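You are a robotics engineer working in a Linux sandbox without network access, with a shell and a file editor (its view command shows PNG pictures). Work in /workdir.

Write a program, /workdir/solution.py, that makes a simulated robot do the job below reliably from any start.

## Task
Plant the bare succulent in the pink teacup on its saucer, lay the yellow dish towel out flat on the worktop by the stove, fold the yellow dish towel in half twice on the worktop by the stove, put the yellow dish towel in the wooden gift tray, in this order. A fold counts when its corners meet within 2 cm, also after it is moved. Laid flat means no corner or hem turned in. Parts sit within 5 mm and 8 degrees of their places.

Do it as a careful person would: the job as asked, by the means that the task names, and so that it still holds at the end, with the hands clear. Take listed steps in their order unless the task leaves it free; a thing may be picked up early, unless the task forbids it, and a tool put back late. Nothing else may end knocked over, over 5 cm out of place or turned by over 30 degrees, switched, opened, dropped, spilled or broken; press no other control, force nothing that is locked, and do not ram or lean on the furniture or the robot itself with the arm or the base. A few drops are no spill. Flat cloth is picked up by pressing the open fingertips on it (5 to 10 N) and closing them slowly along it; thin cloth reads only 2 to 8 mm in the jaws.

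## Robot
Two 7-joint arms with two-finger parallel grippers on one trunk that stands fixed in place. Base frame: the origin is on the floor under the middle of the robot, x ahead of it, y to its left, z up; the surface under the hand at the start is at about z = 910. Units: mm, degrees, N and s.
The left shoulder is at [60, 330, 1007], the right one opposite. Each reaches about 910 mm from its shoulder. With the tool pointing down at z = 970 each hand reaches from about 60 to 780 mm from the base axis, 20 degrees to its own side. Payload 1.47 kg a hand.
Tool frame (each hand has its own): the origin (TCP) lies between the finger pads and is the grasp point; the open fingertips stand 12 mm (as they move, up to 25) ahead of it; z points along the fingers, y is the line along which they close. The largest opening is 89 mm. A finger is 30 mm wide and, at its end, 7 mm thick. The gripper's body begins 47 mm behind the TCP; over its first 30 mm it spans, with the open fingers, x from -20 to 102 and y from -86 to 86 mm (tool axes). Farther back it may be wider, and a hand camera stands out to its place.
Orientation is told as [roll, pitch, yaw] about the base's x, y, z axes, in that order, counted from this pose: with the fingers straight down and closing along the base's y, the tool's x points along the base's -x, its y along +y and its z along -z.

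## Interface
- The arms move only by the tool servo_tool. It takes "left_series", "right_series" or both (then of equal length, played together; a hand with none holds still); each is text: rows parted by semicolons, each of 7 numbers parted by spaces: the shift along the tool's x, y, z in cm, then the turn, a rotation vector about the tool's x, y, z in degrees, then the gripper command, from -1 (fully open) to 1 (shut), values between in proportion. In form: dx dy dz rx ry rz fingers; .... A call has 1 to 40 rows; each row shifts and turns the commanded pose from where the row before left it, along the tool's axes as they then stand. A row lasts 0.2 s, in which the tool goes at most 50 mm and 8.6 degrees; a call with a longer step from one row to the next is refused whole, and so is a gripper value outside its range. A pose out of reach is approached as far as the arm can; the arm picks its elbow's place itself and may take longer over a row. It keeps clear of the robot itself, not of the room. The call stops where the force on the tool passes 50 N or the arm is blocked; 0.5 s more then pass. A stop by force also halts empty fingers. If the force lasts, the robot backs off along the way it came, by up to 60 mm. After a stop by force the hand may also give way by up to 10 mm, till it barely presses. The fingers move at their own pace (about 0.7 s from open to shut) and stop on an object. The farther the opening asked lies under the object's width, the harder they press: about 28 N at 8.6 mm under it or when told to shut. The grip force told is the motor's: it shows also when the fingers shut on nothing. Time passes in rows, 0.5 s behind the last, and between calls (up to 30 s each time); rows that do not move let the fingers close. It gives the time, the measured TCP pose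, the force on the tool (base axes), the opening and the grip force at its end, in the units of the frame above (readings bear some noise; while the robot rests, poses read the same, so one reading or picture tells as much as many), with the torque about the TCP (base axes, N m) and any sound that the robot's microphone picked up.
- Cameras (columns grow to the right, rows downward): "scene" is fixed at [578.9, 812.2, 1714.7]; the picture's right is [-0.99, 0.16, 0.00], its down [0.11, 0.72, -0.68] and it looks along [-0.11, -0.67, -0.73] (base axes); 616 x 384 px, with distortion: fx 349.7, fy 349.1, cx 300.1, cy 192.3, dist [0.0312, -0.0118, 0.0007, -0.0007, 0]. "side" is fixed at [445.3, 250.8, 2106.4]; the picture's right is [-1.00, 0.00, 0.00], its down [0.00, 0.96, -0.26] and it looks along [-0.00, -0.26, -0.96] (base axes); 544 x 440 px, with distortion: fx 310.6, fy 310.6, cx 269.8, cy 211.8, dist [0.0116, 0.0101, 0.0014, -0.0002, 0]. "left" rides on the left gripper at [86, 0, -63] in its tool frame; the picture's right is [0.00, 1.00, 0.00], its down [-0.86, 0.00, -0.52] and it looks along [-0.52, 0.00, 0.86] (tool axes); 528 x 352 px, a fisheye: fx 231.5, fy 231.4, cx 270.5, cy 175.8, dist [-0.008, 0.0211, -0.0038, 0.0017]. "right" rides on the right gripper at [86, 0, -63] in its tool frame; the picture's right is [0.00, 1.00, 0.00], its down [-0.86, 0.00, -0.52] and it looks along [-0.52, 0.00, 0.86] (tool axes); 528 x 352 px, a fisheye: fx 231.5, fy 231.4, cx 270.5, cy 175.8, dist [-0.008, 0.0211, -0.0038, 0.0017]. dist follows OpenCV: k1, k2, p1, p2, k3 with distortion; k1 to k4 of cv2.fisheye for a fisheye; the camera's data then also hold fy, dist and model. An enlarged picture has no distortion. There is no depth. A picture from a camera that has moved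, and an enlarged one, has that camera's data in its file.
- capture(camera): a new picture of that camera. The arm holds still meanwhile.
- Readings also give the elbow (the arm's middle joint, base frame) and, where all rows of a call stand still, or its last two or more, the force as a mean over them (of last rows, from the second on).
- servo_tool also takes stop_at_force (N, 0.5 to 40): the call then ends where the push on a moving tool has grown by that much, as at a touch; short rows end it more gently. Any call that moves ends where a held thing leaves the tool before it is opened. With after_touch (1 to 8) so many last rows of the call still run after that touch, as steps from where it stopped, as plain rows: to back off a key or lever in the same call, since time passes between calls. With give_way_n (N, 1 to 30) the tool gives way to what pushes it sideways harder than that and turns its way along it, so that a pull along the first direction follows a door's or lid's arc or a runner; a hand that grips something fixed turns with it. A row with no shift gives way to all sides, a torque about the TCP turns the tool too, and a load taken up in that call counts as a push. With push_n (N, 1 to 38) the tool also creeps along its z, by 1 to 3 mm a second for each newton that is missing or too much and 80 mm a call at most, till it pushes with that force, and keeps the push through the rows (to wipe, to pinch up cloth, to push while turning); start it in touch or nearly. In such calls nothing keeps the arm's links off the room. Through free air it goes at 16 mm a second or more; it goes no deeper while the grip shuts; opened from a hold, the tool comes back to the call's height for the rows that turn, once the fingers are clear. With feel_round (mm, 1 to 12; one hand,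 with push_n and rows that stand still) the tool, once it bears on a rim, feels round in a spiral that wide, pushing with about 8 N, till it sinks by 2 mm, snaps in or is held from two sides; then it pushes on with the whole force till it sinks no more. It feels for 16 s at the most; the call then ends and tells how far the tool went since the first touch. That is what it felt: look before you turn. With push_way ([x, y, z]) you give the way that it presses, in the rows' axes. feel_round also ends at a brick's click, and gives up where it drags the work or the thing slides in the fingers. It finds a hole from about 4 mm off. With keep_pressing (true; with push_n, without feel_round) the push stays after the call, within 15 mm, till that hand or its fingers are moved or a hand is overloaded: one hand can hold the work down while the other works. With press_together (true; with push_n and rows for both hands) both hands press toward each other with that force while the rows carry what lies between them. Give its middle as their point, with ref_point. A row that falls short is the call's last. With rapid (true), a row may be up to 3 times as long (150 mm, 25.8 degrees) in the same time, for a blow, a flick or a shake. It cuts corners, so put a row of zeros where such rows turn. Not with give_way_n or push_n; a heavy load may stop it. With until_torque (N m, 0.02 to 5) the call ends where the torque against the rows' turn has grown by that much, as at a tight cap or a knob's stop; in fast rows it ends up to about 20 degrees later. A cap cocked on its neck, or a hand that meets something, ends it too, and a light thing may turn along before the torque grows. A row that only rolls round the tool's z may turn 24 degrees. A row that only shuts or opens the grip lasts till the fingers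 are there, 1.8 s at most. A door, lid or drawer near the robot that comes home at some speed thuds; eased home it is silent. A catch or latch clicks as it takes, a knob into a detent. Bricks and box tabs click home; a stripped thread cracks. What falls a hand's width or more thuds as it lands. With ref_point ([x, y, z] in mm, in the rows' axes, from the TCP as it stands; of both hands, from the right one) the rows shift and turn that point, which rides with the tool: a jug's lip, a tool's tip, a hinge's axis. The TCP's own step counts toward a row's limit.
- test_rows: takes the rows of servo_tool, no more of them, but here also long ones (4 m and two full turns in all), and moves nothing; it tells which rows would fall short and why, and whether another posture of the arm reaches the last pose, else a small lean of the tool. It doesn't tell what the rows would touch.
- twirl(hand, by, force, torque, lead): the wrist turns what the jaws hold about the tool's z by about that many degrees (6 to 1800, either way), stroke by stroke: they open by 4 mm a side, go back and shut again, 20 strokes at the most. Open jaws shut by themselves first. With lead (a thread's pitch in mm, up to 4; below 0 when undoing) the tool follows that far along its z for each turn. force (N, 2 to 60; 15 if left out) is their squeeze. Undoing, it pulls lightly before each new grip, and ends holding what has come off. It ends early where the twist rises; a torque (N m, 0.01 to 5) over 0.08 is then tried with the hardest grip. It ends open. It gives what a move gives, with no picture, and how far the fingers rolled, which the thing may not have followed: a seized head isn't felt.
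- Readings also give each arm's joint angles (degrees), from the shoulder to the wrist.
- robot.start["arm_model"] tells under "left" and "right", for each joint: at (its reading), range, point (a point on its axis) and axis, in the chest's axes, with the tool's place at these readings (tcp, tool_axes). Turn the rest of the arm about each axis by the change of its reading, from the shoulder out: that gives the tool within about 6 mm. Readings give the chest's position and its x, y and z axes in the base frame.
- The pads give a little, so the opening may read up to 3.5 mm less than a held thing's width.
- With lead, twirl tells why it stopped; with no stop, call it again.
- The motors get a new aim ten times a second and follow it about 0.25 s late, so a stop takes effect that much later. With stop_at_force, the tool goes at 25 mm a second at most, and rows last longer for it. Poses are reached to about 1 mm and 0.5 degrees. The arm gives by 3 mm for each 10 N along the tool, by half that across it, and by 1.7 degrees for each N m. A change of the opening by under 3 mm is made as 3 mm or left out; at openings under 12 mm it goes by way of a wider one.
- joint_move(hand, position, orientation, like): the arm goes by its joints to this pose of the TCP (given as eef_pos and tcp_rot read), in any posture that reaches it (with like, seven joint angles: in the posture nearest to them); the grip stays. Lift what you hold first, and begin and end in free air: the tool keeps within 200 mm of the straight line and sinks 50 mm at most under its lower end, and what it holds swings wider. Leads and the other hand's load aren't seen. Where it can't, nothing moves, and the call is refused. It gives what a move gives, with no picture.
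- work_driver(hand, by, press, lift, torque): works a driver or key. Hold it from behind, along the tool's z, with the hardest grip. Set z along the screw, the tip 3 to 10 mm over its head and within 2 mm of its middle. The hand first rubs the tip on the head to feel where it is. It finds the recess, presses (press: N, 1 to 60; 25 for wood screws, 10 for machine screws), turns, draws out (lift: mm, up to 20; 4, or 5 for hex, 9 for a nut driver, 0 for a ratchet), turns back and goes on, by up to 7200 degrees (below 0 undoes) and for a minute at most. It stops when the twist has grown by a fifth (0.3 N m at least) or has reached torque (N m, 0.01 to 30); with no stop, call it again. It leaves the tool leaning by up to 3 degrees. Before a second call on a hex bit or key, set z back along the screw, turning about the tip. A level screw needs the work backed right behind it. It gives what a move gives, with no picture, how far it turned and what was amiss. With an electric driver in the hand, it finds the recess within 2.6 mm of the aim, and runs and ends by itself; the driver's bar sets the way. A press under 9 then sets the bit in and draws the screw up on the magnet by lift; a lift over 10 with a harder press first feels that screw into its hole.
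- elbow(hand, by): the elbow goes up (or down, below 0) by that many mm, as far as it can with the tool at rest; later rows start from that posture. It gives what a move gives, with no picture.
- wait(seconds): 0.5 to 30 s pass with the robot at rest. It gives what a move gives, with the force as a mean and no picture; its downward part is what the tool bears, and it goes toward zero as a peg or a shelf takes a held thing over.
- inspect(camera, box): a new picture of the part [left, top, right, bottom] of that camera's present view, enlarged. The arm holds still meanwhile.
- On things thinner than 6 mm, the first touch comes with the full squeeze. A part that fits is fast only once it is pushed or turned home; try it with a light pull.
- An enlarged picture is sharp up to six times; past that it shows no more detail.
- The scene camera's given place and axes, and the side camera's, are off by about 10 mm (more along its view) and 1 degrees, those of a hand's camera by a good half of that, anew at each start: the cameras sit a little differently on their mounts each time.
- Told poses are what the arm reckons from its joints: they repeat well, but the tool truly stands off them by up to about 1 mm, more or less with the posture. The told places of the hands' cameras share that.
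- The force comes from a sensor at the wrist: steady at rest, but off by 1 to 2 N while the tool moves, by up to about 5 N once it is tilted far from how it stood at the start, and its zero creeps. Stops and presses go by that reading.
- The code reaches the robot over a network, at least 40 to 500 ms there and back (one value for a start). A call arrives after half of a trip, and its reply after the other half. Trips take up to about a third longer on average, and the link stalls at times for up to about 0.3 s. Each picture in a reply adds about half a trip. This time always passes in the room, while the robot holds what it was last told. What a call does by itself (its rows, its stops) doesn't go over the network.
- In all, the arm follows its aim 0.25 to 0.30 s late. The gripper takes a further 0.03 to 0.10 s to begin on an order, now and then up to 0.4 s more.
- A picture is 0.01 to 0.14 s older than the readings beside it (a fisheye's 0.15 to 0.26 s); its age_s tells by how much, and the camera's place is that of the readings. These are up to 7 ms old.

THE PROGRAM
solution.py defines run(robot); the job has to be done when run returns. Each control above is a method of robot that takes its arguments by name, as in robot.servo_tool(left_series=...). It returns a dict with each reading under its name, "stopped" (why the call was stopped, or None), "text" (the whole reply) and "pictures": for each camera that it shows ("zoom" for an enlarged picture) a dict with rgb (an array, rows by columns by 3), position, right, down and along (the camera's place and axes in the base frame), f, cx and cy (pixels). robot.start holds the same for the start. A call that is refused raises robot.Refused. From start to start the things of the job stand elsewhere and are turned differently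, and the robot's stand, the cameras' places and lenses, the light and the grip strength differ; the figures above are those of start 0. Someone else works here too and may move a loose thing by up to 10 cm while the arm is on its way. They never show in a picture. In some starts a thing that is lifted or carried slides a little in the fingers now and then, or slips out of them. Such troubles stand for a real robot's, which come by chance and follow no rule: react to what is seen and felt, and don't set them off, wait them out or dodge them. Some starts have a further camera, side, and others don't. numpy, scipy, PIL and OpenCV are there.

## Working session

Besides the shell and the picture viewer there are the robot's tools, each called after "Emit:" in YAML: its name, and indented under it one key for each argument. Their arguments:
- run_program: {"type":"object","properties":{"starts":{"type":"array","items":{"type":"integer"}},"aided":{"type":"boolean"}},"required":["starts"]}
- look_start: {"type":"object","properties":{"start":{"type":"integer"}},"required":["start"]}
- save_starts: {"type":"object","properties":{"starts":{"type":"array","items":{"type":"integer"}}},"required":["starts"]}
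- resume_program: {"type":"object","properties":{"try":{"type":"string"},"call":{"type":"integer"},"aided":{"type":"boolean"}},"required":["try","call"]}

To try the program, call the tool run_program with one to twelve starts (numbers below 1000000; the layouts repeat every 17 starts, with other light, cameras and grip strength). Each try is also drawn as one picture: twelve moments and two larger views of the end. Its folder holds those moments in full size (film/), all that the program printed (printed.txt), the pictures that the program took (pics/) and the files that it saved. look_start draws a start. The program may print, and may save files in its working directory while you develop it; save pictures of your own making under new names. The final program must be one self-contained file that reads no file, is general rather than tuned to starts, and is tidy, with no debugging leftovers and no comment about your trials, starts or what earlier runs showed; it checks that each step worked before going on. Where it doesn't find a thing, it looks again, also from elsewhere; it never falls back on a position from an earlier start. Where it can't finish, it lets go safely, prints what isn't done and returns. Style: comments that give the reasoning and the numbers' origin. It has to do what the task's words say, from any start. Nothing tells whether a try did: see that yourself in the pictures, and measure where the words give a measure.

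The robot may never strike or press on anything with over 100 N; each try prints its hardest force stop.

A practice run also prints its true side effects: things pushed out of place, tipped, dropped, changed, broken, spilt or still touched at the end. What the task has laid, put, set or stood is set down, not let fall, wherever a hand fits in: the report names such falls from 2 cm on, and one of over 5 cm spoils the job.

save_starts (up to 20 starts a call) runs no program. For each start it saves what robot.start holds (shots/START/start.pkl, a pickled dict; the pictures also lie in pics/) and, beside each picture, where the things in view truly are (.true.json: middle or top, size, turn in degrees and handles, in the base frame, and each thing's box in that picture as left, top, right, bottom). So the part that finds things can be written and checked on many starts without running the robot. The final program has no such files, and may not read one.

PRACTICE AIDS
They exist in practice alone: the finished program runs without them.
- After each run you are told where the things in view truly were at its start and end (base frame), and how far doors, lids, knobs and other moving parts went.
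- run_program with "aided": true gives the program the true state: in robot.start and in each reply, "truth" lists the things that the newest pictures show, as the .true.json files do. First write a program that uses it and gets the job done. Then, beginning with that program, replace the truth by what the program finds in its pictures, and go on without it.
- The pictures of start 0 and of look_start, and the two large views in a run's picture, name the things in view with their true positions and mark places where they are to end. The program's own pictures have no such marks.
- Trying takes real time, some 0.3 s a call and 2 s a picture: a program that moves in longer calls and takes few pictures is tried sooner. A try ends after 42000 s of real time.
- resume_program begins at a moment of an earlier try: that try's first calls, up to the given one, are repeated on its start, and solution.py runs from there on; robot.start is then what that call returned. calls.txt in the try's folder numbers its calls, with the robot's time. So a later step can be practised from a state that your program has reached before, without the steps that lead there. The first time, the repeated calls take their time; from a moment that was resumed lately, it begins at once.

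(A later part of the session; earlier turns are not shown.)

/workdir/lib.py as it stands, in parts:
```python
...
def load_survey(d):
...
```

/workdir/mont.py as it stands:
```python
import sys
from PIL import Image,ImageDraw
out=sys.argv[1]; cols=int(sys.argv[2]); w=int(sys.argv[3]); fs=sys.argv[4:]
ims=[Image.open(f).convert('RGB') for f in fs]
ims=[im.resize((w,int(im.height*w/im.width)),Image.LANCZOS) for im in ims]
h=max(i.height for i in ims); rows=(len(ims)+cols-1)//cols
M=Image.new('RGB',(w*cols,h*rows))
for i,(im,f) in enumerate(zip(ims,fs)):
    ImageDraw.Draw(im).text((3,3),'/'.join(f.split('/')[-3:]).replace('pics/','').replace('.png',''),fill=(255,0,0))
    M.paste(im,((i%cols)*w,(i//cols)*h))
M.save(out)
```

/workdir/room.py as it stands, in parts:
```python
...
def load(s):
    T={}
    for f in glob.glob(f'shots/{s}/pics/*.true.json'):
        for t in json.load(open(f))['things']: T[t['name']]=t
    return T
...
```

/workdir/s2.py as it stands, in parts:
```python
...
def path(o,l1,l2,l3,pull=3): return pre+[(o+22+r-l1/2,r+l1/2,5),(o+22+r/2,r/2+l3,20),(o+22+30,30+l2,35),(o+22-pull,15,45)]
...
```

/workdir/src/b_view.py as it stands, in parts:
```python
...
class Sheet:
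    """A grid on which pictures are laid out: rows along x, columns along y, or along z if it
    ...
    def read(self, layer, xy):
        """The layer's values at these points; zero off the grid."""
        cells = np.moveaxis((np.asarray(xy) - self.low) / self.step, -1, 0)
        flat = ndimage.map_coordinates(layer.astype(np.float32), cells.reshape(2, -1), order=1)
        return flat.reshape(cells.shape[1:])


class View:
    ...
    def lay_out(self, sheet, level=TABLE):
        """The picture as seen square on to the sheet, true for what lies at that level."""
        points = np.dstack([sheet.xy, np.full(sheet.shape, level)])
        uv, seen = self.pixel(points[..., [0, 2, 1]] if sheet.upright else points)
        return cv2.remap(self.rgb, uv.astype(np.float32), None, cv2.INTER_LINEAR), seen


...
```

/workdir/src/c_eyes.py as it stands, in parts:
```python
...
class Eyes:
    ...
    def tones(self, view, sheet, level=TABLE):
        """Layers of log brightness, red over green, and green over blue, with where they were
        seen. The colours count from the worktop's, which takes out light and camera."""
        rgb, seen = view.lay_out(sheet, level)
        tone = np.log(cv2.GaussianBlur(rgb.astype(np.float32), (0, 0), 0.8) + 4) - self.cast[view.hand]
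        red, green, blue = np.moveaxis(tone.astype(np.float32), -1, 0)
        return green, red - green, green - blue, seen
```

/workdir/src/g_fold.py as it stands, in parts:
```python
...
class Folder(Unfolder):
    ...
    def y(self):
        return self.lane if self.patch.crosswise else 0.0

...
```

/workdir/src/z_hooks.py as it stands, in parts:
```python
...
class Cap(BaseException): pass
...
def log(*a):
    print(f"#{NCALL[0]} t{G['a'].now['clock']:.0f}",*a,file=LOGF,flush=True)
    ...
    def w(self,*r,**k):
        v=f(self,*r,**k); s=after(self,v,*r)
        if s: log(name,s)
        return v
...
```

```bash
cd /workdir && grep -v "spot\|weave\|choose_grip" runs/056_start20/log.txt | sed -n '14,62p' | cut -c1-215; echo; grep -B4 "f1ok" runs/056_start23/log.txt | cut -c1-215; python3 t21.py 'runs/056*' | tail -16
```

```text
#94 t170 trail [376.6 -41.8] length 502 T 558,85,295 606,79,50 378,-44,1 475,61,2 open 0.23 top 319 d 249 263 142 305 368 140
#96 t175 JM right [-0.8, 23.9, 71.5, 81.0, -28.5, 105.5, 157.4] > [53.4, 10.4, -0.2, 82.9, -9.2, 98.8, 142.7] off [-0.2 -0.3 -0.3]
#103 t186 pinch right [402.4 -36.4] y74 w70>2.4 True
#103 t186 take_tip angle 88
#105 t192 >> s422
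#112 t212 JM left [18.5, 13.3, 54.5, 59.9, -20.5, 119.9, 154.1] > [58.1, 9.3, 2.7, 59.6, -10.1, 118.5, 146.3] off [-0.6  0.6 -0.1]
#115 t213 trail [304.7  11.9] length 548 T 303,11,1 508,-3,11 587,-83,319 564,-107,70 open 0.22 top 351 d 205 327 251 294 436 132
#122 t234 pinch left [321.    4.4] y150 w46>2.7 True
#122 t234 take_tip angle 49
#124 t241 >> s527
#136 t264 pinch right [490.1  67.1] y143 w70>3.1 True
#136 t264 take_tip angle 95
#139 t274 >> s231
#149 t296 measure [418.6 270.8 365.3 301.3] hems [239, 418, 270, 303] X0 sl20 flaw 55.5 area 0.78 T 720,164,9 673,-111,1 279,-68,2 465,106,1 open 0.75 top 29 d 279 396 254 261 498 300
#149 t296 >> no:55/0.75
#154 t312 >> TURN-90
#158 t319 measure [287.5 343.9 302.9 429.3] hems [429, 287, 288, 245] X1 sl6 flaw 49.9 area 0.77 T 518,-194,12 231,-180,1 263,213,1 441,31,1 open 0.75 top 28 d 287 394 254 238 480 297
#158 t319 >> no:50/0.75
#168 t337 corners [ 190.1  179.5  184.  -229.8] T 492,-193,9 204,-211,1 196,183,1 414,28,1 open 0.79 top 29 d 288 394 267 234 478 318
#168 t337 >> AGAIN(w:the hem does not stick out far enough)
#176 t354 JM left [10.7, -1.6, 54.7, 59.9, -9.3, 117.7, 150.9] > [10.7, -1.4, 54.8, 59.7, -9.4, 117.8, 151.0] off [ 1.2  0.1 -0.2]
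#179 t355 measure [279.4 346.2 331.1 431.3] hems [431, 279, 292, 250] X1 sl0 flaw 54.2 area 0.81 T 492,-193,9 204,-211,1 196,183,1 414,28,1 open 0.79 top 29 d 288 394 267 234 478 318
#179 t355 >> no:54/0.79
#190 t375 corners [ 188.   178.5  182.  -231.1] T 491,-193,9 202,-212,1 194,183,1 412,29,1 open 0.79 top 29 d 289 395 266 235 479 319
#190 t375 >> AGAIN(w:the hem does not stick out far enough)
#196 t388 measure [280.9 347.8 327.5 431.4] hems [431, 280, 295, 248] X1 sl-0 flaw 53.3 area 0.81 T 491,-193,9 202,-212,1 194,183,1 412,29,1 open 0.79 top 29 d 289 395 266 235 479 319
#196 t388 >> no:53/0.79
#198 t393 JM left [-3.0, -39.3, 41.0, 120.6, 24.6, 90.9, 141.2] > [27.5, -28.8, 22.1, 121.4, 10.5, 85.7, 156.1] off [ 0.5 -0.5  0. ]
#203 t406 >> TURN-90
#207 t412 measure [347.9 321.6 436.3 287.5] hems [287, 298, 250, 436] X0 sl-4 flaw 53.0 area 0.81 T 300,-172,4 268,115,1 664,134,1 520,-77,1 open 0.78 top 29 d 288 396 255 239 475 316
#207 t412 >> no:53/0.78
#212 t428 >> TURN90
#216 t434 measure [286.9 358.6 328.9 424.7] hems [424, 286, 301, 243] X1 sl1 flaw 58.1 area 0.82 T 515,-201,1 225,-191,1 222,200,1 439,49,1 open 0.8 top 27 d 290 391 264 261 496 321
#216 t434 >> no:58/0.8
#226 t451 corners [ 182.   179.4  179.  -231.3] T 492,-200,2 199,-212,1 186,182,1 421,45,1 open 0.82 top 28 d 293 394 272 255 489 339
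#232 t462 take_hem depth [11.6 14.9] span 367 w [2.0, 2.7] F [array([-0.6, -2.2,  0.1]), array([0.2, 1.8, 0.1])] T 476,-197,1 203,-219,64 194,187,79 403,50,1 open 0.76 top 82 d 281 406 261 257 482 341
#235 t475 >> relayX
#239 t492 JM left [117.4, 38.0, -121.0, 55.8, 38.0, 125.2, 111.8] > [70.9, 1.3, -9.7, 58.2, -12.7, 116.7, 145.2] off [-0.1 -0.1 -0.3]
#242 t493 measure [315.1 416.1 321.4 421.9] hems [421, 315, 416, 321] X1 sl-2 flaw 12.6 area 0.94 T 239,-204,8 534,-201,18 545,192,1 229,181,1 open 0.93 top 18 d 295 393 316 385 500 489
#242 t493 >> no:13/0.93
#247 t508 >> TURN90
#251 t513 measure [383.7 293.  416.8 328.2] hems [328, 383, 293, 416] X0 sl1 flaw 16.5 area 0.88 T 581,-175,8 635,108,18 246,165,1 243,-152,1 open 0.86 top 28 d 288 393 317 338 477 470
#261 t528 >> no:17/0.86
#271 t542 corners [ 173.2  155.1  174.  -162.1] T 562,-164,8 566,131,18 176,154,-10 176,-162,-4 open 0.92 top 18 d 295 391 316 386 500 488
#277 t554 take_hem depth [21.3 20.4] span 273 w [2.0, 2.0] F [array([-0.5, -2.5,  0.3]), array([0. , 2.4, 0.3])] T 546,-160,8 549,133,18 186,153,90 189,-163,85 open 0.86 top 90 d 293 370 316 365 484 470
#280 t569 >> relay
#284 t578 measure [457.3 317.5 459.5 320.1] hems [320, 457, 317, 459] X0 sl3 flaw 15.3 area 1.03 T 229,-129,1 259,171,14 703,153,1 683,-159,2 open 1.0 top 14 d 301 444 312 454 551 537
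#296 t601 >> PRESS
#300 t605 measure [457.9 318.1 458.9 320.5] hems [320, 457, 318, 458] X0 sl3 flaw 7.2 area 1.04 T 229,-129,1 251,179,12 703,153,1 683,-159,2 open 1.0 top 12 d 308 452 312 454 551 548

#256 t469 corners [ 180.5  156.7  174.  -158.4] T 178,158,-11 178,-155,-13 628,-160,3 629,155,1 open 1.0 top 6 d 313 450 315 451 551 547
#262 t479 take_hem depth [13.2 20.4] span 272 w [2.4, 2.0] F [array([-0.6, -2.1,  0.3]), array([0.7, 0.3, 0.5])] T 186,151,91 187,-153,89 611,-158,3 610,157,1 open 0.94 top 91 d 304 432 315 433 532 531
#269 t492 corners [ 269.   157.1  265.  -160.1] T 523,149,218 524,-151,217 271,-161,3 271,155,1 open 0.58 top 218 d 300 331 316 332 453 451
#275 t506 measure [228.  321.5 234.  322.1] hems [322, 227, 321, 233] X1 sl0 flaw 8.7 area 0.53 T 258,146,11 261,-158,1 266,-160,1 270,156,1 open 0.52 top 20 d 304 5 316 18 306 314
#275 t506 >> f1ok(234,322,9)[5/18]
056_17 hemmeas -2 held +3 meas +2 F1 dx[-3. -1.] dy[2. 1.] F2 x[ 0. -2.  5. -3.] y[ 0. -2.  2.  4.] IN [-0. -0.  6. -3.] [0. 0. 2. 2.]
056_19 hemmeas -3 held +4 meas +0 F1 dx[-7. -1.] dy[-1. -1.] F2 x[ 0.  1.  3. -3.] y[ 0.  0. -1.  3.] IN [-0.  3.  6. -3.] [0. 2. 1. 2.]
056_22 hemmeas -4 held +6 meas +3 F1 dx[-1. -5.] dy[3. 5.] F2 x[ 0. -5.  2. -8.] y[ 0. -5. -2. -3.] IN [-0. -0.  5. -6.] [ 0. -3. -2. -3.]
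056_23 hemmeas -2 held -1 meas +2 F1 dx[-12.  -5.] dy[-10.   2.] F2 x[ 0. -1.  5.  7.] y[ 0. -3.  1. 11.] IN [-0.  1.  5.  4.] [0. 0. 2. 7.]
056_24 hemmeas -3 held +5 meas +2 F1 dx[-5.  1.] dy[-1.  3.] F2 x[ 0. -2.  1. -6.] y[0. 1. 2. 5.] IN [-0. -1.  2. -6.] [0. 1. 3. 3.]
056_25 hemmeas -1 held +2 meas +4 F1 dx[-2. -1.] dy[0. 0.] F2 x[ 0.  1.  3. -2.] y[ 0. -1.  0.  1.] IN [-0.  3.  4. -3.] [0. 0. 2. 1.]
056_26 hemmeas -2 held +4 meas -1 F1 dx[-5. -4.] dy[-5. -4.] F2 x[0. 3. 3. 1.] y[ 0. -4. -2.  1.] IN [-0.  4.  3. -0.] [ 0. -2. -1.  0.]
056_28 hemmeas -4 held +6 meas +1 F1 dx[-4.  0.] dy[-2.  3.] F2 x[ 0. -3.  6.  2.] y[0. 0. 3. 5.] IN [-0. -2.  5. -1.] [0. 0. 2. 1.]
056_31 hemmeas +0 held +0 meas -2 F1 dx[-2. -4.] dy[-6. -7.] F2 x[0. 7. 7. 7.] y[ 0. -3.  1.  2.] IN [ -0. 179. 180. 176.] [  0. -60. -60. -62.]
056_32 hemmeas -7 held +7 meas +1 F1 dx[-4.  1.] dy[1. 4.] F2 x[ 0. -4.  6.  0.] y[0. 2. 5. 7.] IN [-0. -2.  5. -2.] [0. 1. 4. 3.]
056_33 hemmeas +3 held -2 meas +1 F1 dx[-3. -3.] dy[-6. -4.] F2 x[0. 6. 7. 5.] y[ 0. -1.  0.  2.] IN [-0.  7.  7.  2.] [ 0. -1.  0.  0.]
[-2.3, 3.0, 1.2, -3.2, -1.0] [2.5, 2.7, 1.8, 1.9, 3.3]
```

```bash
cd /workdir && python3 mont.py v/m.png 7 226 $(ls runs/056_start20/*.jpg | grep "is_flat\|fold\|short_edge" | head -13) $(ls runs/056_start26/*.jpg | grep "is_flat\|fold\|short_edge"| head -10) $(ls runs/056_start23/*.jpg | grep "is_flat\|fold"| head -4)
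```

```text
(no output)
```

View /workdir/v/m.png

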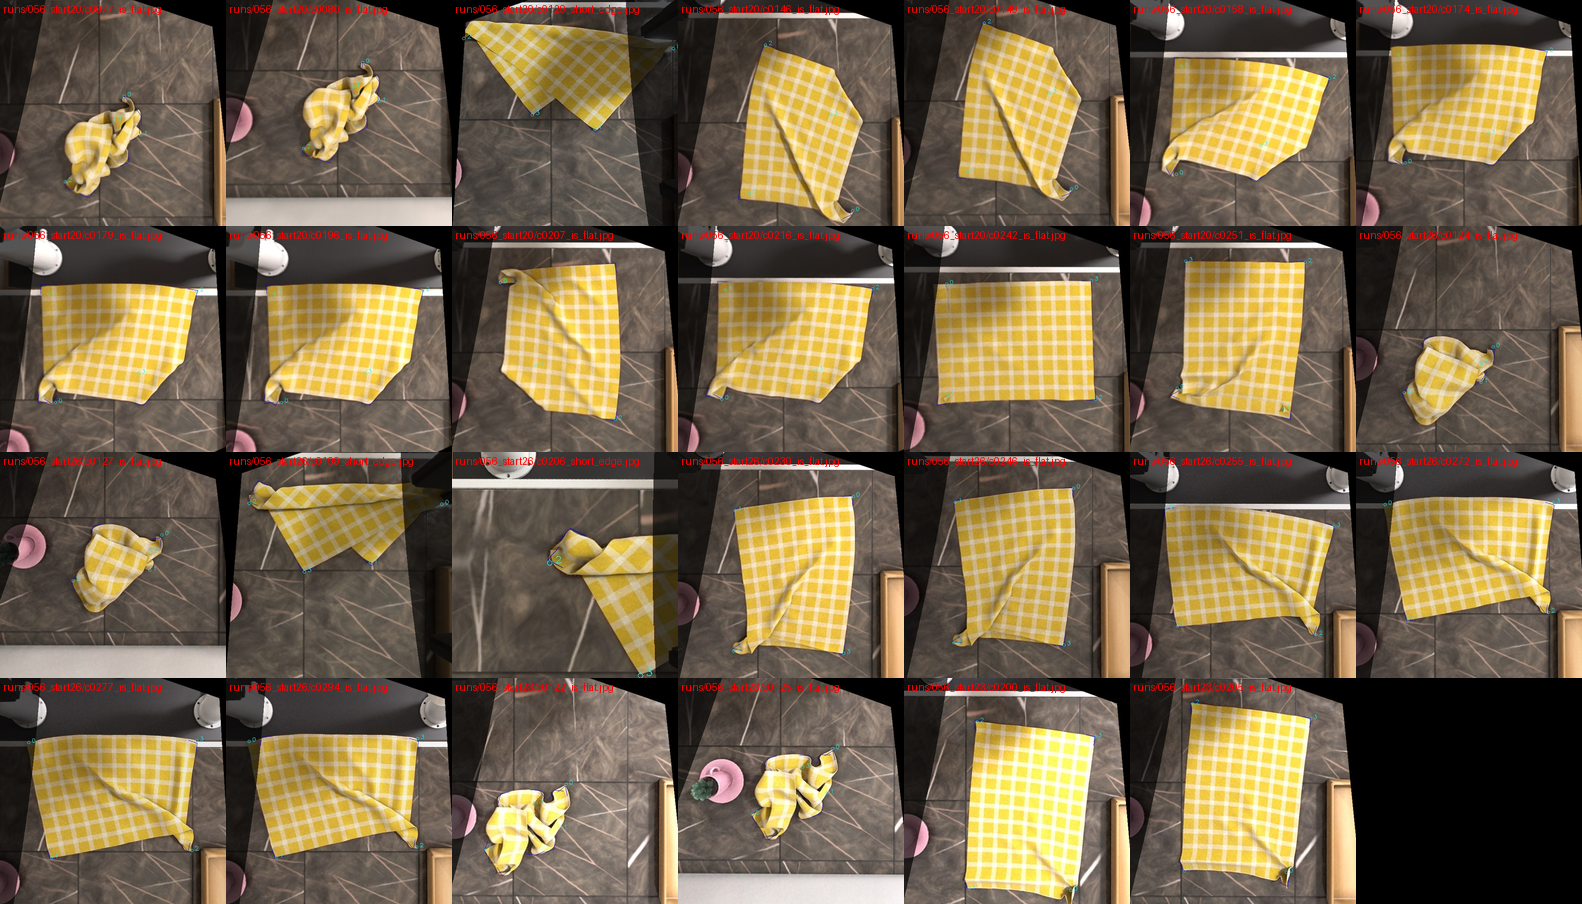

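```bash
cd /workdir && grep -B6 "f1BAD" runs/056_start20/log.txt | cut -c1-230; grep -B9 "f1ok" runs/056_start23/log.txt | head -5| cut -c1-230; python3 - <<'E'
import glob,re
# held corners' state at FLAT and outcome of fold 1
for f in sorted(glob.glob('runs/05[136]_*/log.txt')):
    L=open(f).read().split('\n')
    for i,l in enumerate(L):
        if '>> FLAT' in l:
            T=re.search(r' T (.*) open',L[i-1])[1].split(); near=[t for t in T if int(t.split(',')[0])<400]
            nxt=' '.join(L[i:i+12]); m=re.search(r'take_hem depth \[(.*?)\].*? w (\[.*?\])',nxt); g=re.search(r'>> (f1\S+)',nxt)
            if m and g: print(f[5:-8].replace('start',''),'z',[t.split(',')[2] for t in sorted(T,key=lambda t:int(t.split(',')[0]))],m[1],m[2],g[1])
E
python3 mont.py v/m.png 6 260 $(ls runs/056_start20/*.jpg | awk -F/c0 '$2>"284" && $2<"345"' | head -11) $(ls runs/056_start23/*.jpg | awk -F/c0 '$2>"235" && $2<"276"' | tail -7)
```

```text
#300 t605 measure [457.9 318.1 458.9 320.5] hems [320, 457, 318, 458] X0 sl3 flaw 7.2 area 1.04 T 229,-129,1 251,179,12 703,153,1 683,-159,2 open 1.0 top 12 d 308 452 312 454 551 548
#300 t605 >> FLAT:7/1.0
#310 t619 corners [ 175.2  160.2  185.  -156.2] T 185,-155,-16 176,153,8 632,153,1 629,-162,2 open 1.0 top 8 d 309 456 315 444 543 551
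#316 t631 take_hem depth [19.1  8.3] span 268 w [1.7, 2.7] F [array([-0.9, -2.4,  0.6]), array([0.2, 2.4, 0.3])] T 184,-147,93 190,156,83 616,143,1 603,-172,2 open 0.93 top 93 d 303 434 315 429 528 533
#323 t644 corners [ 261.   139.1  276.  -177.9] T 522,-147,224 524,152,213 262,135,1 278,-180,1 open 0.6 top 224 d 299 337 315 332 443 464
#329 t661 measure [224.9 320.3 241.7 318.3] hems [318, 224, 320, 241] X1 sl1 flaw 9.4 area 0.52 T 257,-171,19 268,127,10 272,136,1 263,-180,1 open 0.5 top 20 d 298 13 316 21 307 307
#329 t661 >> f1BAD(242,320,9)[13/21]
#224 t412 corners [ 175.   164.   172.9 -151.5] T 626,173,12 630,-132,3 177,-152,9 179,162,-2 open 0.97 top 15 d 305 453 314 447 554 538
#230 t421 take_hem depth [19.3 21.6] span 270 w [1.5, 2.0] F [array([ 0. , -2.5,  0.7]), array([1.5, 1.1, 0.1])] T 613,173,12 617,-133,4 188,-154,87 190,162,84 open 0.93 top 87 d 306 437 316 429 541 525
#233 t436 >> relay
#237 t443 measure [455.6 313.2 457.2 321. ] hems [320, 455, 313, 457] X0 sl-1 flaw 6.9 area 1.03 T 227,151,2 231,-164,1 686,-157,3 681,155,1 open 0.99 top 8 d 315 455 312 454 552 551
#246 t456 >> FLAT:7/0.99
051_10 z ['1', '1', '6', '3'] 21.6 17.1 [2.1, 2.1] f1ok(234,322,4)[7/9]
051_11 z ['1', '1', '1', '1'] 21.  18.2 [2.0, 2.0] f1ok(231,324,4)[2/4]
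051_12 z ['1', '1', '2', '1'] 20.4 17.1 [2.0, 2.0] f1ok(231,322,4)[6/8]
051_14 z ['1', '1', '12', '1'] 21.5 18.2 [2.1, 2.1] f1ok(232,324,5)[7/5]
051_3 z ['1', '9', '1', '2'] 17.1 14.9 [1.5, 2.0] f1ok(232,323,6)[2/9]
051_5 z ['1', '3', '8', '1'] 20.9 18.2 [1.9, 1.6] f1ok(238,322,8)[2/10]
051_7 z ['4', '1', '1', '6'] 18.1 19.3 [2.0, 2.0] f1ok(231,323,5)[7/7]
053_1 z ['1', '6', '1', '3'] 20.4 23.6 [1.9, 1.9] f1ok(231,324,4)[3/5]
053_10 z ['1', '4', '6', '1'] 16. 18. [2.1, 2.1] f1ok(231,321,6)[5/11]
053_12 z ['6', '1', '1', '1'] 19.3 14.9 [1.6, 2.0] f1ok(229,322,3)[6/8]
053_13 z ['1', '9', '3', '1'] 20.3 13.9 [2.0, 2.0] f1ok(231,324,4)[13/3]
053_15 z ['1', '1', '4', '1'] 16.9 20.4 [2.2, 2.2] f1ok(231,323,4)[5/5]
053_16 z ['1', '6', '1', '1'] 18.6 21.5 [2.0, 2.0] f1ok(230,321,6)[8/5]
053_2 z ['1', '1', '2', '2'] 21.6 18.2 [2.0, 2.0] f1ok(231,323,5)[9/8]
053_4 z ['1', '1', '1', '2'] 13.8 20.4 [1.5, 2.0] f1ok(233,323,7)[8/4]
053_6 z ['1', '1', '1', '7'] 19.7 16.  [2.0, 2.0] f1ok(229,323,5)[6/10]
053_8 z ['1', '1', '1', '6'] 19.3 16.8 [2.0, 1.5] f1ok(233,323,5)[5/8]
053_9 z ['1', '2', '6', '1'] 20.4 17.8 [2.0, 2.0] f1ok(233,324,5)[5/1]
056_17 z ['1', '1', '1', '1'] 20.4 15.  [2.1, 2.1] f1ok(230,324,4)[1/4]
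056_19 z ['1', '1', '1', '3'] 20.4 19.3 [2.0, 2.0] f1ok(235,323,3)[1/7]
056_20 z ['1', '12', '2', '1'] 19.1  8.3 [1.7, 2.7] f1BAD(242,320,9)[13/21]
056_22 z ['1', '1', '1', '1'] 21.5 14.9 [2.0, 2.0] f1ok(231,323,4)[7/3]
056_23 z ['2', '1', '1', '3'] 13.2 20.4 [2.4, 2.0] f1ok(234,322,9)[5/18]
056_24 z ['1', '1', '1', '2'] 19.3 18.2 [1.9, 1.6] f1ok(234,324,4)[3/5]
056_25 z ['2', '5', '9', '4'] 21.4 17.5 [2.1, 2.1] f1ok(229,324,6)[6/2]
056_26 z ['1', '7', '10', '1'] 16.  23.7 [1.9, 1.9] f1ok(232,325,6)[6/9]
056_28 z ['1', '1', '6', '1'] 19.3 17.1 [2.0, 2.0] f1ok(232,326,6)[3/4]
056_31 z ['2', '1', '8', '8'] 18.2 16.  [1.9, 1.9] f1ok(231,324,5)[8/6]
056_32 z ['1', '1', '1', '1'] 18.7 20.5 [2.0, 2.0] f1ok(231,325,5)[4/4]
056_33 z ['1', '1', '3', '1'] 16.  16.8 [1.7, 2.0] f1ok(232,323,6)[5/7]
```

View /workdir/v/m.png

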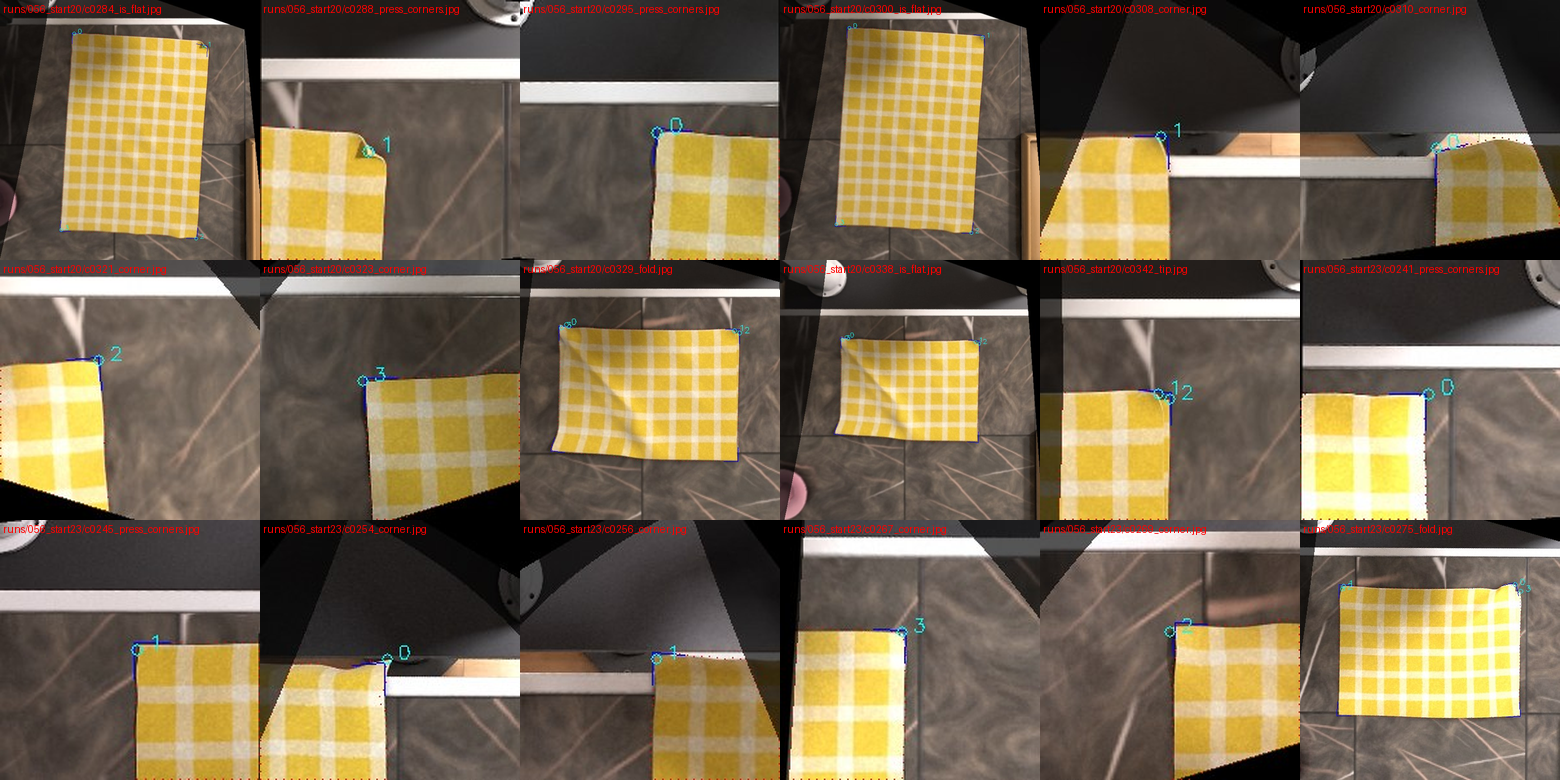

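```bash
cd /workdir && cat > t26.py <<'E'
import glob,re,numpy as np
R={1:[],2:[]}
for f in sorted(glob.glob('runs/05[136]_*/log.txt')):
    L=open(f).read().split('\n')
    for i,l in enumerate(L):
        m=re.search(r'take_hem depth \[(.*?)\] span (\d+) w \[(.*?), (.*?)\].* T (.*) open',l)
        if not m: continue
        sp=int(m[2]); n=0 if sp<140 or sp>300 else 2 if sp<215 else 1
        if not n or (n==1 and 'FLAT' not in L[i-2]): continue
        C=np.array([[float(v) for v in t.split(',')] for t in m[5].split()]); C=C[C[:,2]>50]
        P=np.array([[float(v) for v in t.split(',')] for t in re.search(r' T (.*) open',L[i-1])[1].split()]); P=P[P[:,0]<230]
        if len(C)!=2: continue
        d=lambda c:(200-c[0])*.574+(c[2]-70)*.819
        dm=[float(v) for v in m[1].split()]
        if n==1:
            for k,s in enumerate((1,-1)):
                c=C[(C[:,1]*s).argmax()]; p=P[(P[:,1]*s).argmax()]
                R[1].append((dm[k],d(c),float(m[3+k]),p[0],p[2],k,dm[1-k]))
        else: R[2].append((dm[int(C[0,1]<0)],np.mean([d(c) for c in C]),0,0,0,0,0))
for n in R:
    A=np.array(R[n]); print(n,len(A),'meas %.1f±%.1f true %.1f±%.1f diff sd %.1f'%(A[:,0].mean(),A[:,0].std(),A[:,1].mean(),A[:,1].std(),(A[:,1]-A[:,0]).std()),'slope',np.polyfit(A[:,0],A[:,1],1).round(2),'range',A[:,1].min().round(),A[:,1].max().round())
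A=np.array(R[1]); print(A[np.argsort(A[:,0])][:8].round(0)); print(A[np.argsort(A[:,1])][:5].round(0))
E
python3 t26.py; grep -B8 -A6 "not in the jaws\|AGAIN(reach" runs/056_start32/log.txt runs/056_start19/log.txt runs/056_start31/log.txt | grep "spot succ\|spot teac\|AGAIN\|choose" | cut -c10-150
```

```text
1 60 meas 18.4±2.7 true 20.6±3.1 diff sd 4.7 slope [-0.4 27.9] range 13.0 28.0
2 29 meas 22.5±1.6 true 21.3±1.9 diff sd 2.2 slope [ 0.21 16.54] range 19.0 25.0
[[  8.  28.   3. 185. -16.   1.  19.]
 [ 13.  25.   2. 178. -11.   0.  20.]
 [ 14.  21.   2. 181.  -6.   0.  20.]
 [ 14.  22.   2. 175.  -1.   1.  20.]
 [ 15.  17.   2. 179. -11.   1.  17.]
 [ 15.  22.   2. 182. -16.   1.  22.]
 [ 15.  24.   2. 178. -12.   1.  19.]
 [ 15.  22.   2. 186. -16.   1.  20.]]
[[ 21.  13.   2. 175.  -7.   0.  18.]
 [ 20.  14.   2. 175.  -5.   0.  24.]
 [ 19.  16.   2. 177.   4.   0.  15.]
 [ 18.  16.   2. 180.   0.   0.  16.]
 [ 19.  16.   2. 176.   8.   0.   8.]]
start32/log.txt-#51 t97 spot succulent 0.00 [ 705. -328.] False
start32/log.txt-#54 t101 spot succulent 0.61 [ 704. -329.] err [ 0. -3.]
start32/log.txt-#54 t101 choose_grip succulent (180, -5) to [ 562. -288.]
start32/log.txt-#56 t105 spot succulent 0.61 [ 701. -329.] err [-3. -3.]
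start32/log.txt:#66 t123 >> AGAIN(put_plant:the succulent is not in the jaws)
start32/log.txt-#70 t129 spot succulent 0.03 [ 704. -329.] False
start32/log.txt-#73 t133 spot succulent 0.45 [ 620. -373.] err [ 1. -3.]
start32/log.txt-#76 t137 spot succulent 0.59 [ 618. -372.] err [-1. -2.]
start32/log.txt-#76 t137 choose_grip succulent (180, 0) to [ 562. -288.]
start19/log.txt-#47 t70 spot succulent 0.00 [ 732. -265.] False
start19/log.txt-#50 t72 spot succulent 0.59 [ 729. -266.] err [-2. -1.]
start19/log.txt-#50 t72 choose_grip succulent (18, 10) to [ 559. -291.]
start19/log.txt-#52 t78 spot succulent 0.59 [ 733. -264.] err [2. 1.]
start19/log.txt:#62 t94 >> AGAIN(put_plant:the succulent is not in the jaws)
start19/log.txt-#66 t101 spot succulent 0.00 [ 729. -266.] False
start19/log.txt-#69 t103 spot succulent 0.59 [ 689. -334.] err [-4. -2.]
start19/log.txt-#72 t104 spot succulent 0.60 [ 692. -332.] err [-1.  0.]
start19/log.txt-#72 t104 choose_grip succulent (252, 0) to [ 559. -291.]
start31/log.txt-#13 t26 spot teacup 0.61 [ 702. -211.] err [-0.1 -1.6]
start31/log.txt-#13 t26 spot succulent 0.91 [ 696. -394.] err [ 2. -2.]
start31/log.txt-#22 t33 spot teacup 0.76 [ 703. -212.] err [ 0.9 -2.6]
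start31/log.txt-#22 t33 choose_grip teacup (180, -5) to [ 530. -301.]
start31/log.txt-#24 t35 spot teacup 0.52 [ 698. -208.] err [-9.1 33.2]
start31/log.txt:#26 t38 >> AGAIN(reach:stopped in row 2 (right hand): the force on t)
start31/log.txt-#33 t45 spot teacup 0.62 [ 713. -271.] err [ 1.1 -2.1]
start31/log.txt-#36 t47 spot teacup 0.78 [ 713. -272.] err [ 1.1 -3.1]
start31/log.txt-#36 t47 choose_grip teacup (216, -5) to [ 531. -301.]
start31/log.txt-#38 t51 spot teacup 0.64 [ 713. -271.] err [ 1.1 -2.1]
```

```bash
cd /workdir && python3 - <<'E'
import glob,re
for f in sorted(glob.glob('runs/056_*/log.txt')):
    L=open(f).read().split('\n'); out=[]
    for i,l in enumerate(L):
        m=re.search(r'trail \[(.*?)\] length (\d+)',l)
        if m:
            j=next((k for k in range(i+1,len(L)) if '>> s' in L[k] or ' trail [' in L[k] or 'AGAIN' in L[k]),len(L)-1)
            blk=' '.join(L[i+1:j+1]); p=re.findall(r'pinch (\w)\w+ \[(.*?)\] y(\S+) w(\S+) (\w)',blk); a=re.findall(r'angle (\d+)',blk)
            out.append('(%s L%s %s %s a%s %s)'%(','.join(str(int(float(v))) for v in m[1].split()),m[2],'S%d'%blk.count('SHORT')+'p'*blk.count("'pinch', 'go'"),'/'.join(q[0]+q[2]+q[4] for q in p),''.join(a),L[j].split('>>')[-1][:12]))
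    print(f[14:16],*out)
E
grep -h "'pinch', 'go'" runs/056_*/log.txt | cut -c1-330; grep -c JM runs/056_*/log.txt | cut -d: -f2 | tr '\n' ' '; grep -h -B3 -A3 "towel slipped" runs/056_start22/log.txt | cut -c1-200
```

```text
17 (262,-36 L434 S0 r251T a61  s494) (314,-53 L494 S3 l205T a55  s569)
19 (269,38 L506 S4 r240T a90  s544)
20 (376,-41 L502 S0 r74T a88  s422) (304,11 L548 S0 l150T a49  s527) (324,24 L374 S3 r223T a89  s344) (362,31 L376 S3 l283T a87  s359) (295,19 L544 S0 r222T a88  s516)
22 (320,-9 L392 S3 r208T a89  s482) (382,-34 L552 S0 l180T a50  AGAIN(throu) (302,-33 L550 S0 r85T a92  s528)
23 (355,17 L520 S0 r160T a59  s467) (296,-74 L434 S3 l178T a58  s551)
24 (278,-65 L480 S0 r73T a90  s508)
25 (349,56 L448 S4 r89T a72  s352) (316,-9 L536 S0 l119T a82  s503) (290,10 L472 S0  a #191 t342 tr) (298,68 L516 S3 r209T a89  s496)
26 (433,1 L536 S2pp r98T a93  s423) (309,17 L512 S0 l278T a89  s474) (294,43 L548 S3 r244T a93  s499)
28 (281,65 L504 S4 r235T a92  s523)
31 (257,0 L484 S0 r251T a90  s532)
32 (334,-49 L416 S0 r76T a92  s530)
33 (294,65 L494 S4 r239T a91  s471) (275,-80 L524 S4 l145T a85  s533)
#147 t251 SHORT ['take_tip', 'w', 'pinch', 'go', 'travel'] {'right': (array([459.6,   7.4, 978.2]), 98, array([0., 0.]), 'at', array([ 439.9,   53.8, 1089.7]), 92, [49.3, 22.4, -0.3, 66.5, -7.9, 99.8, 136.6])}
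#148 t252 SHORT ['take_tip', 'w', 'pinch', 'go', 'travel'] {'right': (array([ 459.6,    7.4, 1090. ]), 98, array([0., 0.]), 'at', array([ 439.9,   53.9, 1090.3]), 92, [49.1, 21.9, -0.2, 67.0, -7.7, 99.3, 136.5])}
4 3 7 4 6 2 5 9 2 2 4 6 #127 t208 pinch left [400.8 -40.8] y180 w46>12.3 True
#127 t208 take_tip angle 50
#129 t217 STOP _dmove stopped in row 3 (left hand): the held thing left the tool; the commanded pose is now the measured one
#129 t217 >> AGAIN(through:the towel slipped out)
#139 t243 measure [171.4 240.1 160.4 363.9] hems [363, 171, 240, 160] X1 sl30 flaw 30.1 area 0.29 T 445,169,1 424,-59,2 456,-80,25 429,-118,1 open 0.26 top 62 d 228 44 52 287 250 59
#142 t250 JM left [-62.4, -20.2, 85.5, 95.5, 6.4, 92.1, 111.7] > [27.2, 0.8, 9.9, 95.2, -12.0, 93.3, 127.3] off [-0.3  0.2 -0.2]
#149 t262 pinch left [453.3 154.8] y304 w46>2.4 True
```

```bash
cd /workdir && cat > t27.py <<'E'
from lib import *
from multiprocessing import Pool
def one(d):
    K,mount,cast=pickle.load(open(d+'/views.pkl','rb'))
    if not os.path.exists(d+'/svy.pkl'): pickle.dump((mount,cast),open(d+'/svy.pkl','wb'))
    e,V,T=load_survey(d); sheet=Sheet((80,-400),(950,400),1.0)
    L=np.hstack([np.where(t[3],t[0],np.nan) for t in (e.tones(v,sheet) for v in V)])
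    return d,np.nanmedian(L,1)-np.nanmedian(L),np.isfinite(L).sum(1),V[2].lay_out(sheet)[0]
if __name__=='__main__':
    R=Pool(8).map(one,sorted(glob.glob('runs/05[136]_*'))); pickle.dump([r[:3] for r in R],open('/tmp/prof.pkl','wb'))
    im=np.full((420,1740,3),255,np.uint8)
    for d,p,n,_ in R: cv2.polylines(im,[np.c_[np.arange(len(p))*2,280-np.nan_to_num(p)*130].astype(np.int32)],False,(0,0,160),1)
    for x in(198,822): cv2.line(im,((x-80)*2,0),((x-80)*2,420),(255,0,0),1)
    Image.fromarray(im).resize((1300,314)).save('v/m.png'); print(R[0][2][::60])
E
python3 t27.py 2>&1 | tail -3; grep -n "FRONT\|WALL" src/[a-j]_*.py | cut -c1-150
```

```text
[1347 1342 1305 1276 1264 2847 2847 2859 2868 2828 2748 2447 1422 1251 1176]
src/b_view.py:4:FRONT, WALL = 198.0, 822.0     # its front edge and the wall behind it, as x
src/b_view.py:103:    sheet = Sheet((FRONT, -700), (WALL, 700), 2.0)
src/c_eyes.py:56:        sheet = Sheet((FRONT + 10, -500), (WALL - 10, 500), 4.0)
src/d_cloth.py:66:        bands &= (sheet.xy[..., 0] > FRONT + 20) & (away < 22)
src/e_things.py:73:WORKTOP = Sheet((FRONT, -850), (WALL, 800), 3.0)
src/f_towel.py:43:        self.xy = np.array([(FRONT + WALL) / 2, 0.0])  # where to look for the towel first
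src/f_towel.py:153:        tips = [tip for tip in cloth.tips() if FRONT + 25 < tip.xy[0] < WALL - 120 and abs(tip.xy[1]) < 250
src/f_towel.py:158:        middle = Pinch(np.clip(self.xy, (FRONT + 40, -np.inf), (WALL - 120, np.inf)), INWARD[hand], 80, 0)
src/f_towel.py:192:            if tip[0] > FRONT + 45:
src/g_fold.py:84:                   middle, turn, np.array([FRONT - OVERHANG, self.y]))
src/g_fold.py:125:        self.through(self.hem((FRONT - 10, self.y), 120, width=OPEN))
src/g_fold.py:126:        corners = self.corners(FRONT - OVERHANG)
src/g_fold.py:128:        depth = (FRONT - corners[:, 0]) * 1.1 - 6
src/g_fold.py:133:        self.through(*[self.hem((FRONT + dx, y), z, width=OPEN) for dx, z in ((-37, 20), (-37, -35), (-8, -35))])
src/g_fold.py:134:        self.through(self.hem((FRONT - 7, y), 7, width=OPEN), speed=60)
src/g_fold.py:135:        self.through(*[self.hem((FRONT - 7, y), 7, width=w) for w in (70, 52, 36, 22, 10, 0, 0)])
src/g_fold.py:159:        far, low = FRONT + length + 17, 13 if self.patch.crosswise else 8  # splayed fingers need more height
src/g_fold.py:188:            if cloth.found and end[0] > FRONT + 5 and 15 < cdist([end], cloth.ring).min() < 36:
src/h_plant.py:54:            hard = (np.maximum(points[..., 0] - (WALL - 15), 0).max()
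```

View /workdir/v/m.png

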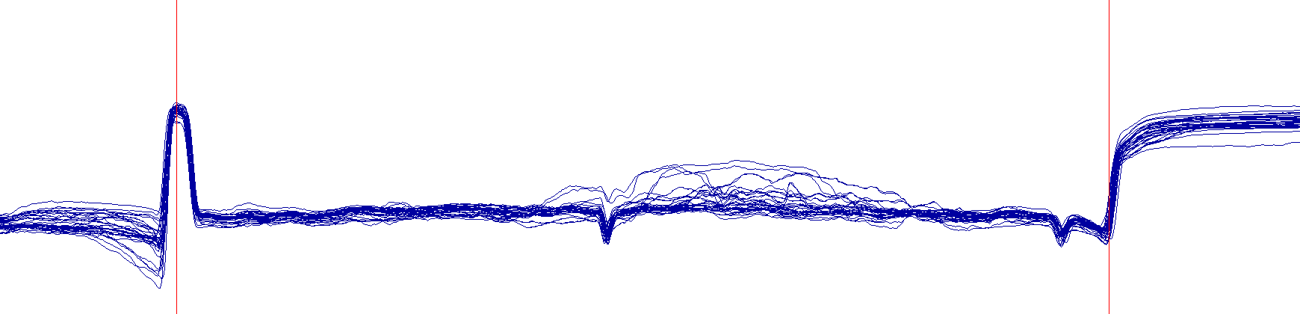

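```bash
cd /workdir && python3 - <<'E'
from lib import *
R=pickle.load(open('/tmp/prof.pkl','rb')); out=[]
for d,p,n in R:
    x=80+np.arange(len(p)); p=np.nan_to_num(p)
    f=x[ndimage.gaussian_filter1d(p,8,order=2)[:320].argmin()]
    w=x[600+ndimage.gaussian_filter1d(p,3,order=1)[600:].argmax()]
    s=ndimage.gaussian_filter1d(p,2,order=1); i=f-80
    out.append((f,w,x[i+s[i:i+20].argmin()]))
print(np.array(out).T)
E
```

```text
[[198 199 201 201 200 198 201 198 199 200 200 200 198 199 201 200 201 199 201 198 198 199 200 200 201 198 201 199 199 199 201 198 199 200 201 200]
 [823 824 824 827 825 825 826 824 826 824 826 826 822 824 824 825 826 824 825 824 823 824 826 828 824 823 825 823 825 823 824 825 825 825 827 824]
 [207 206 209 209 208 207 209 207 208 208 208 208 206 206 209 208 209 207 209 207 206 207 209 208 209 206 209 207 206 207 208 206 208 209 209 208]]
```

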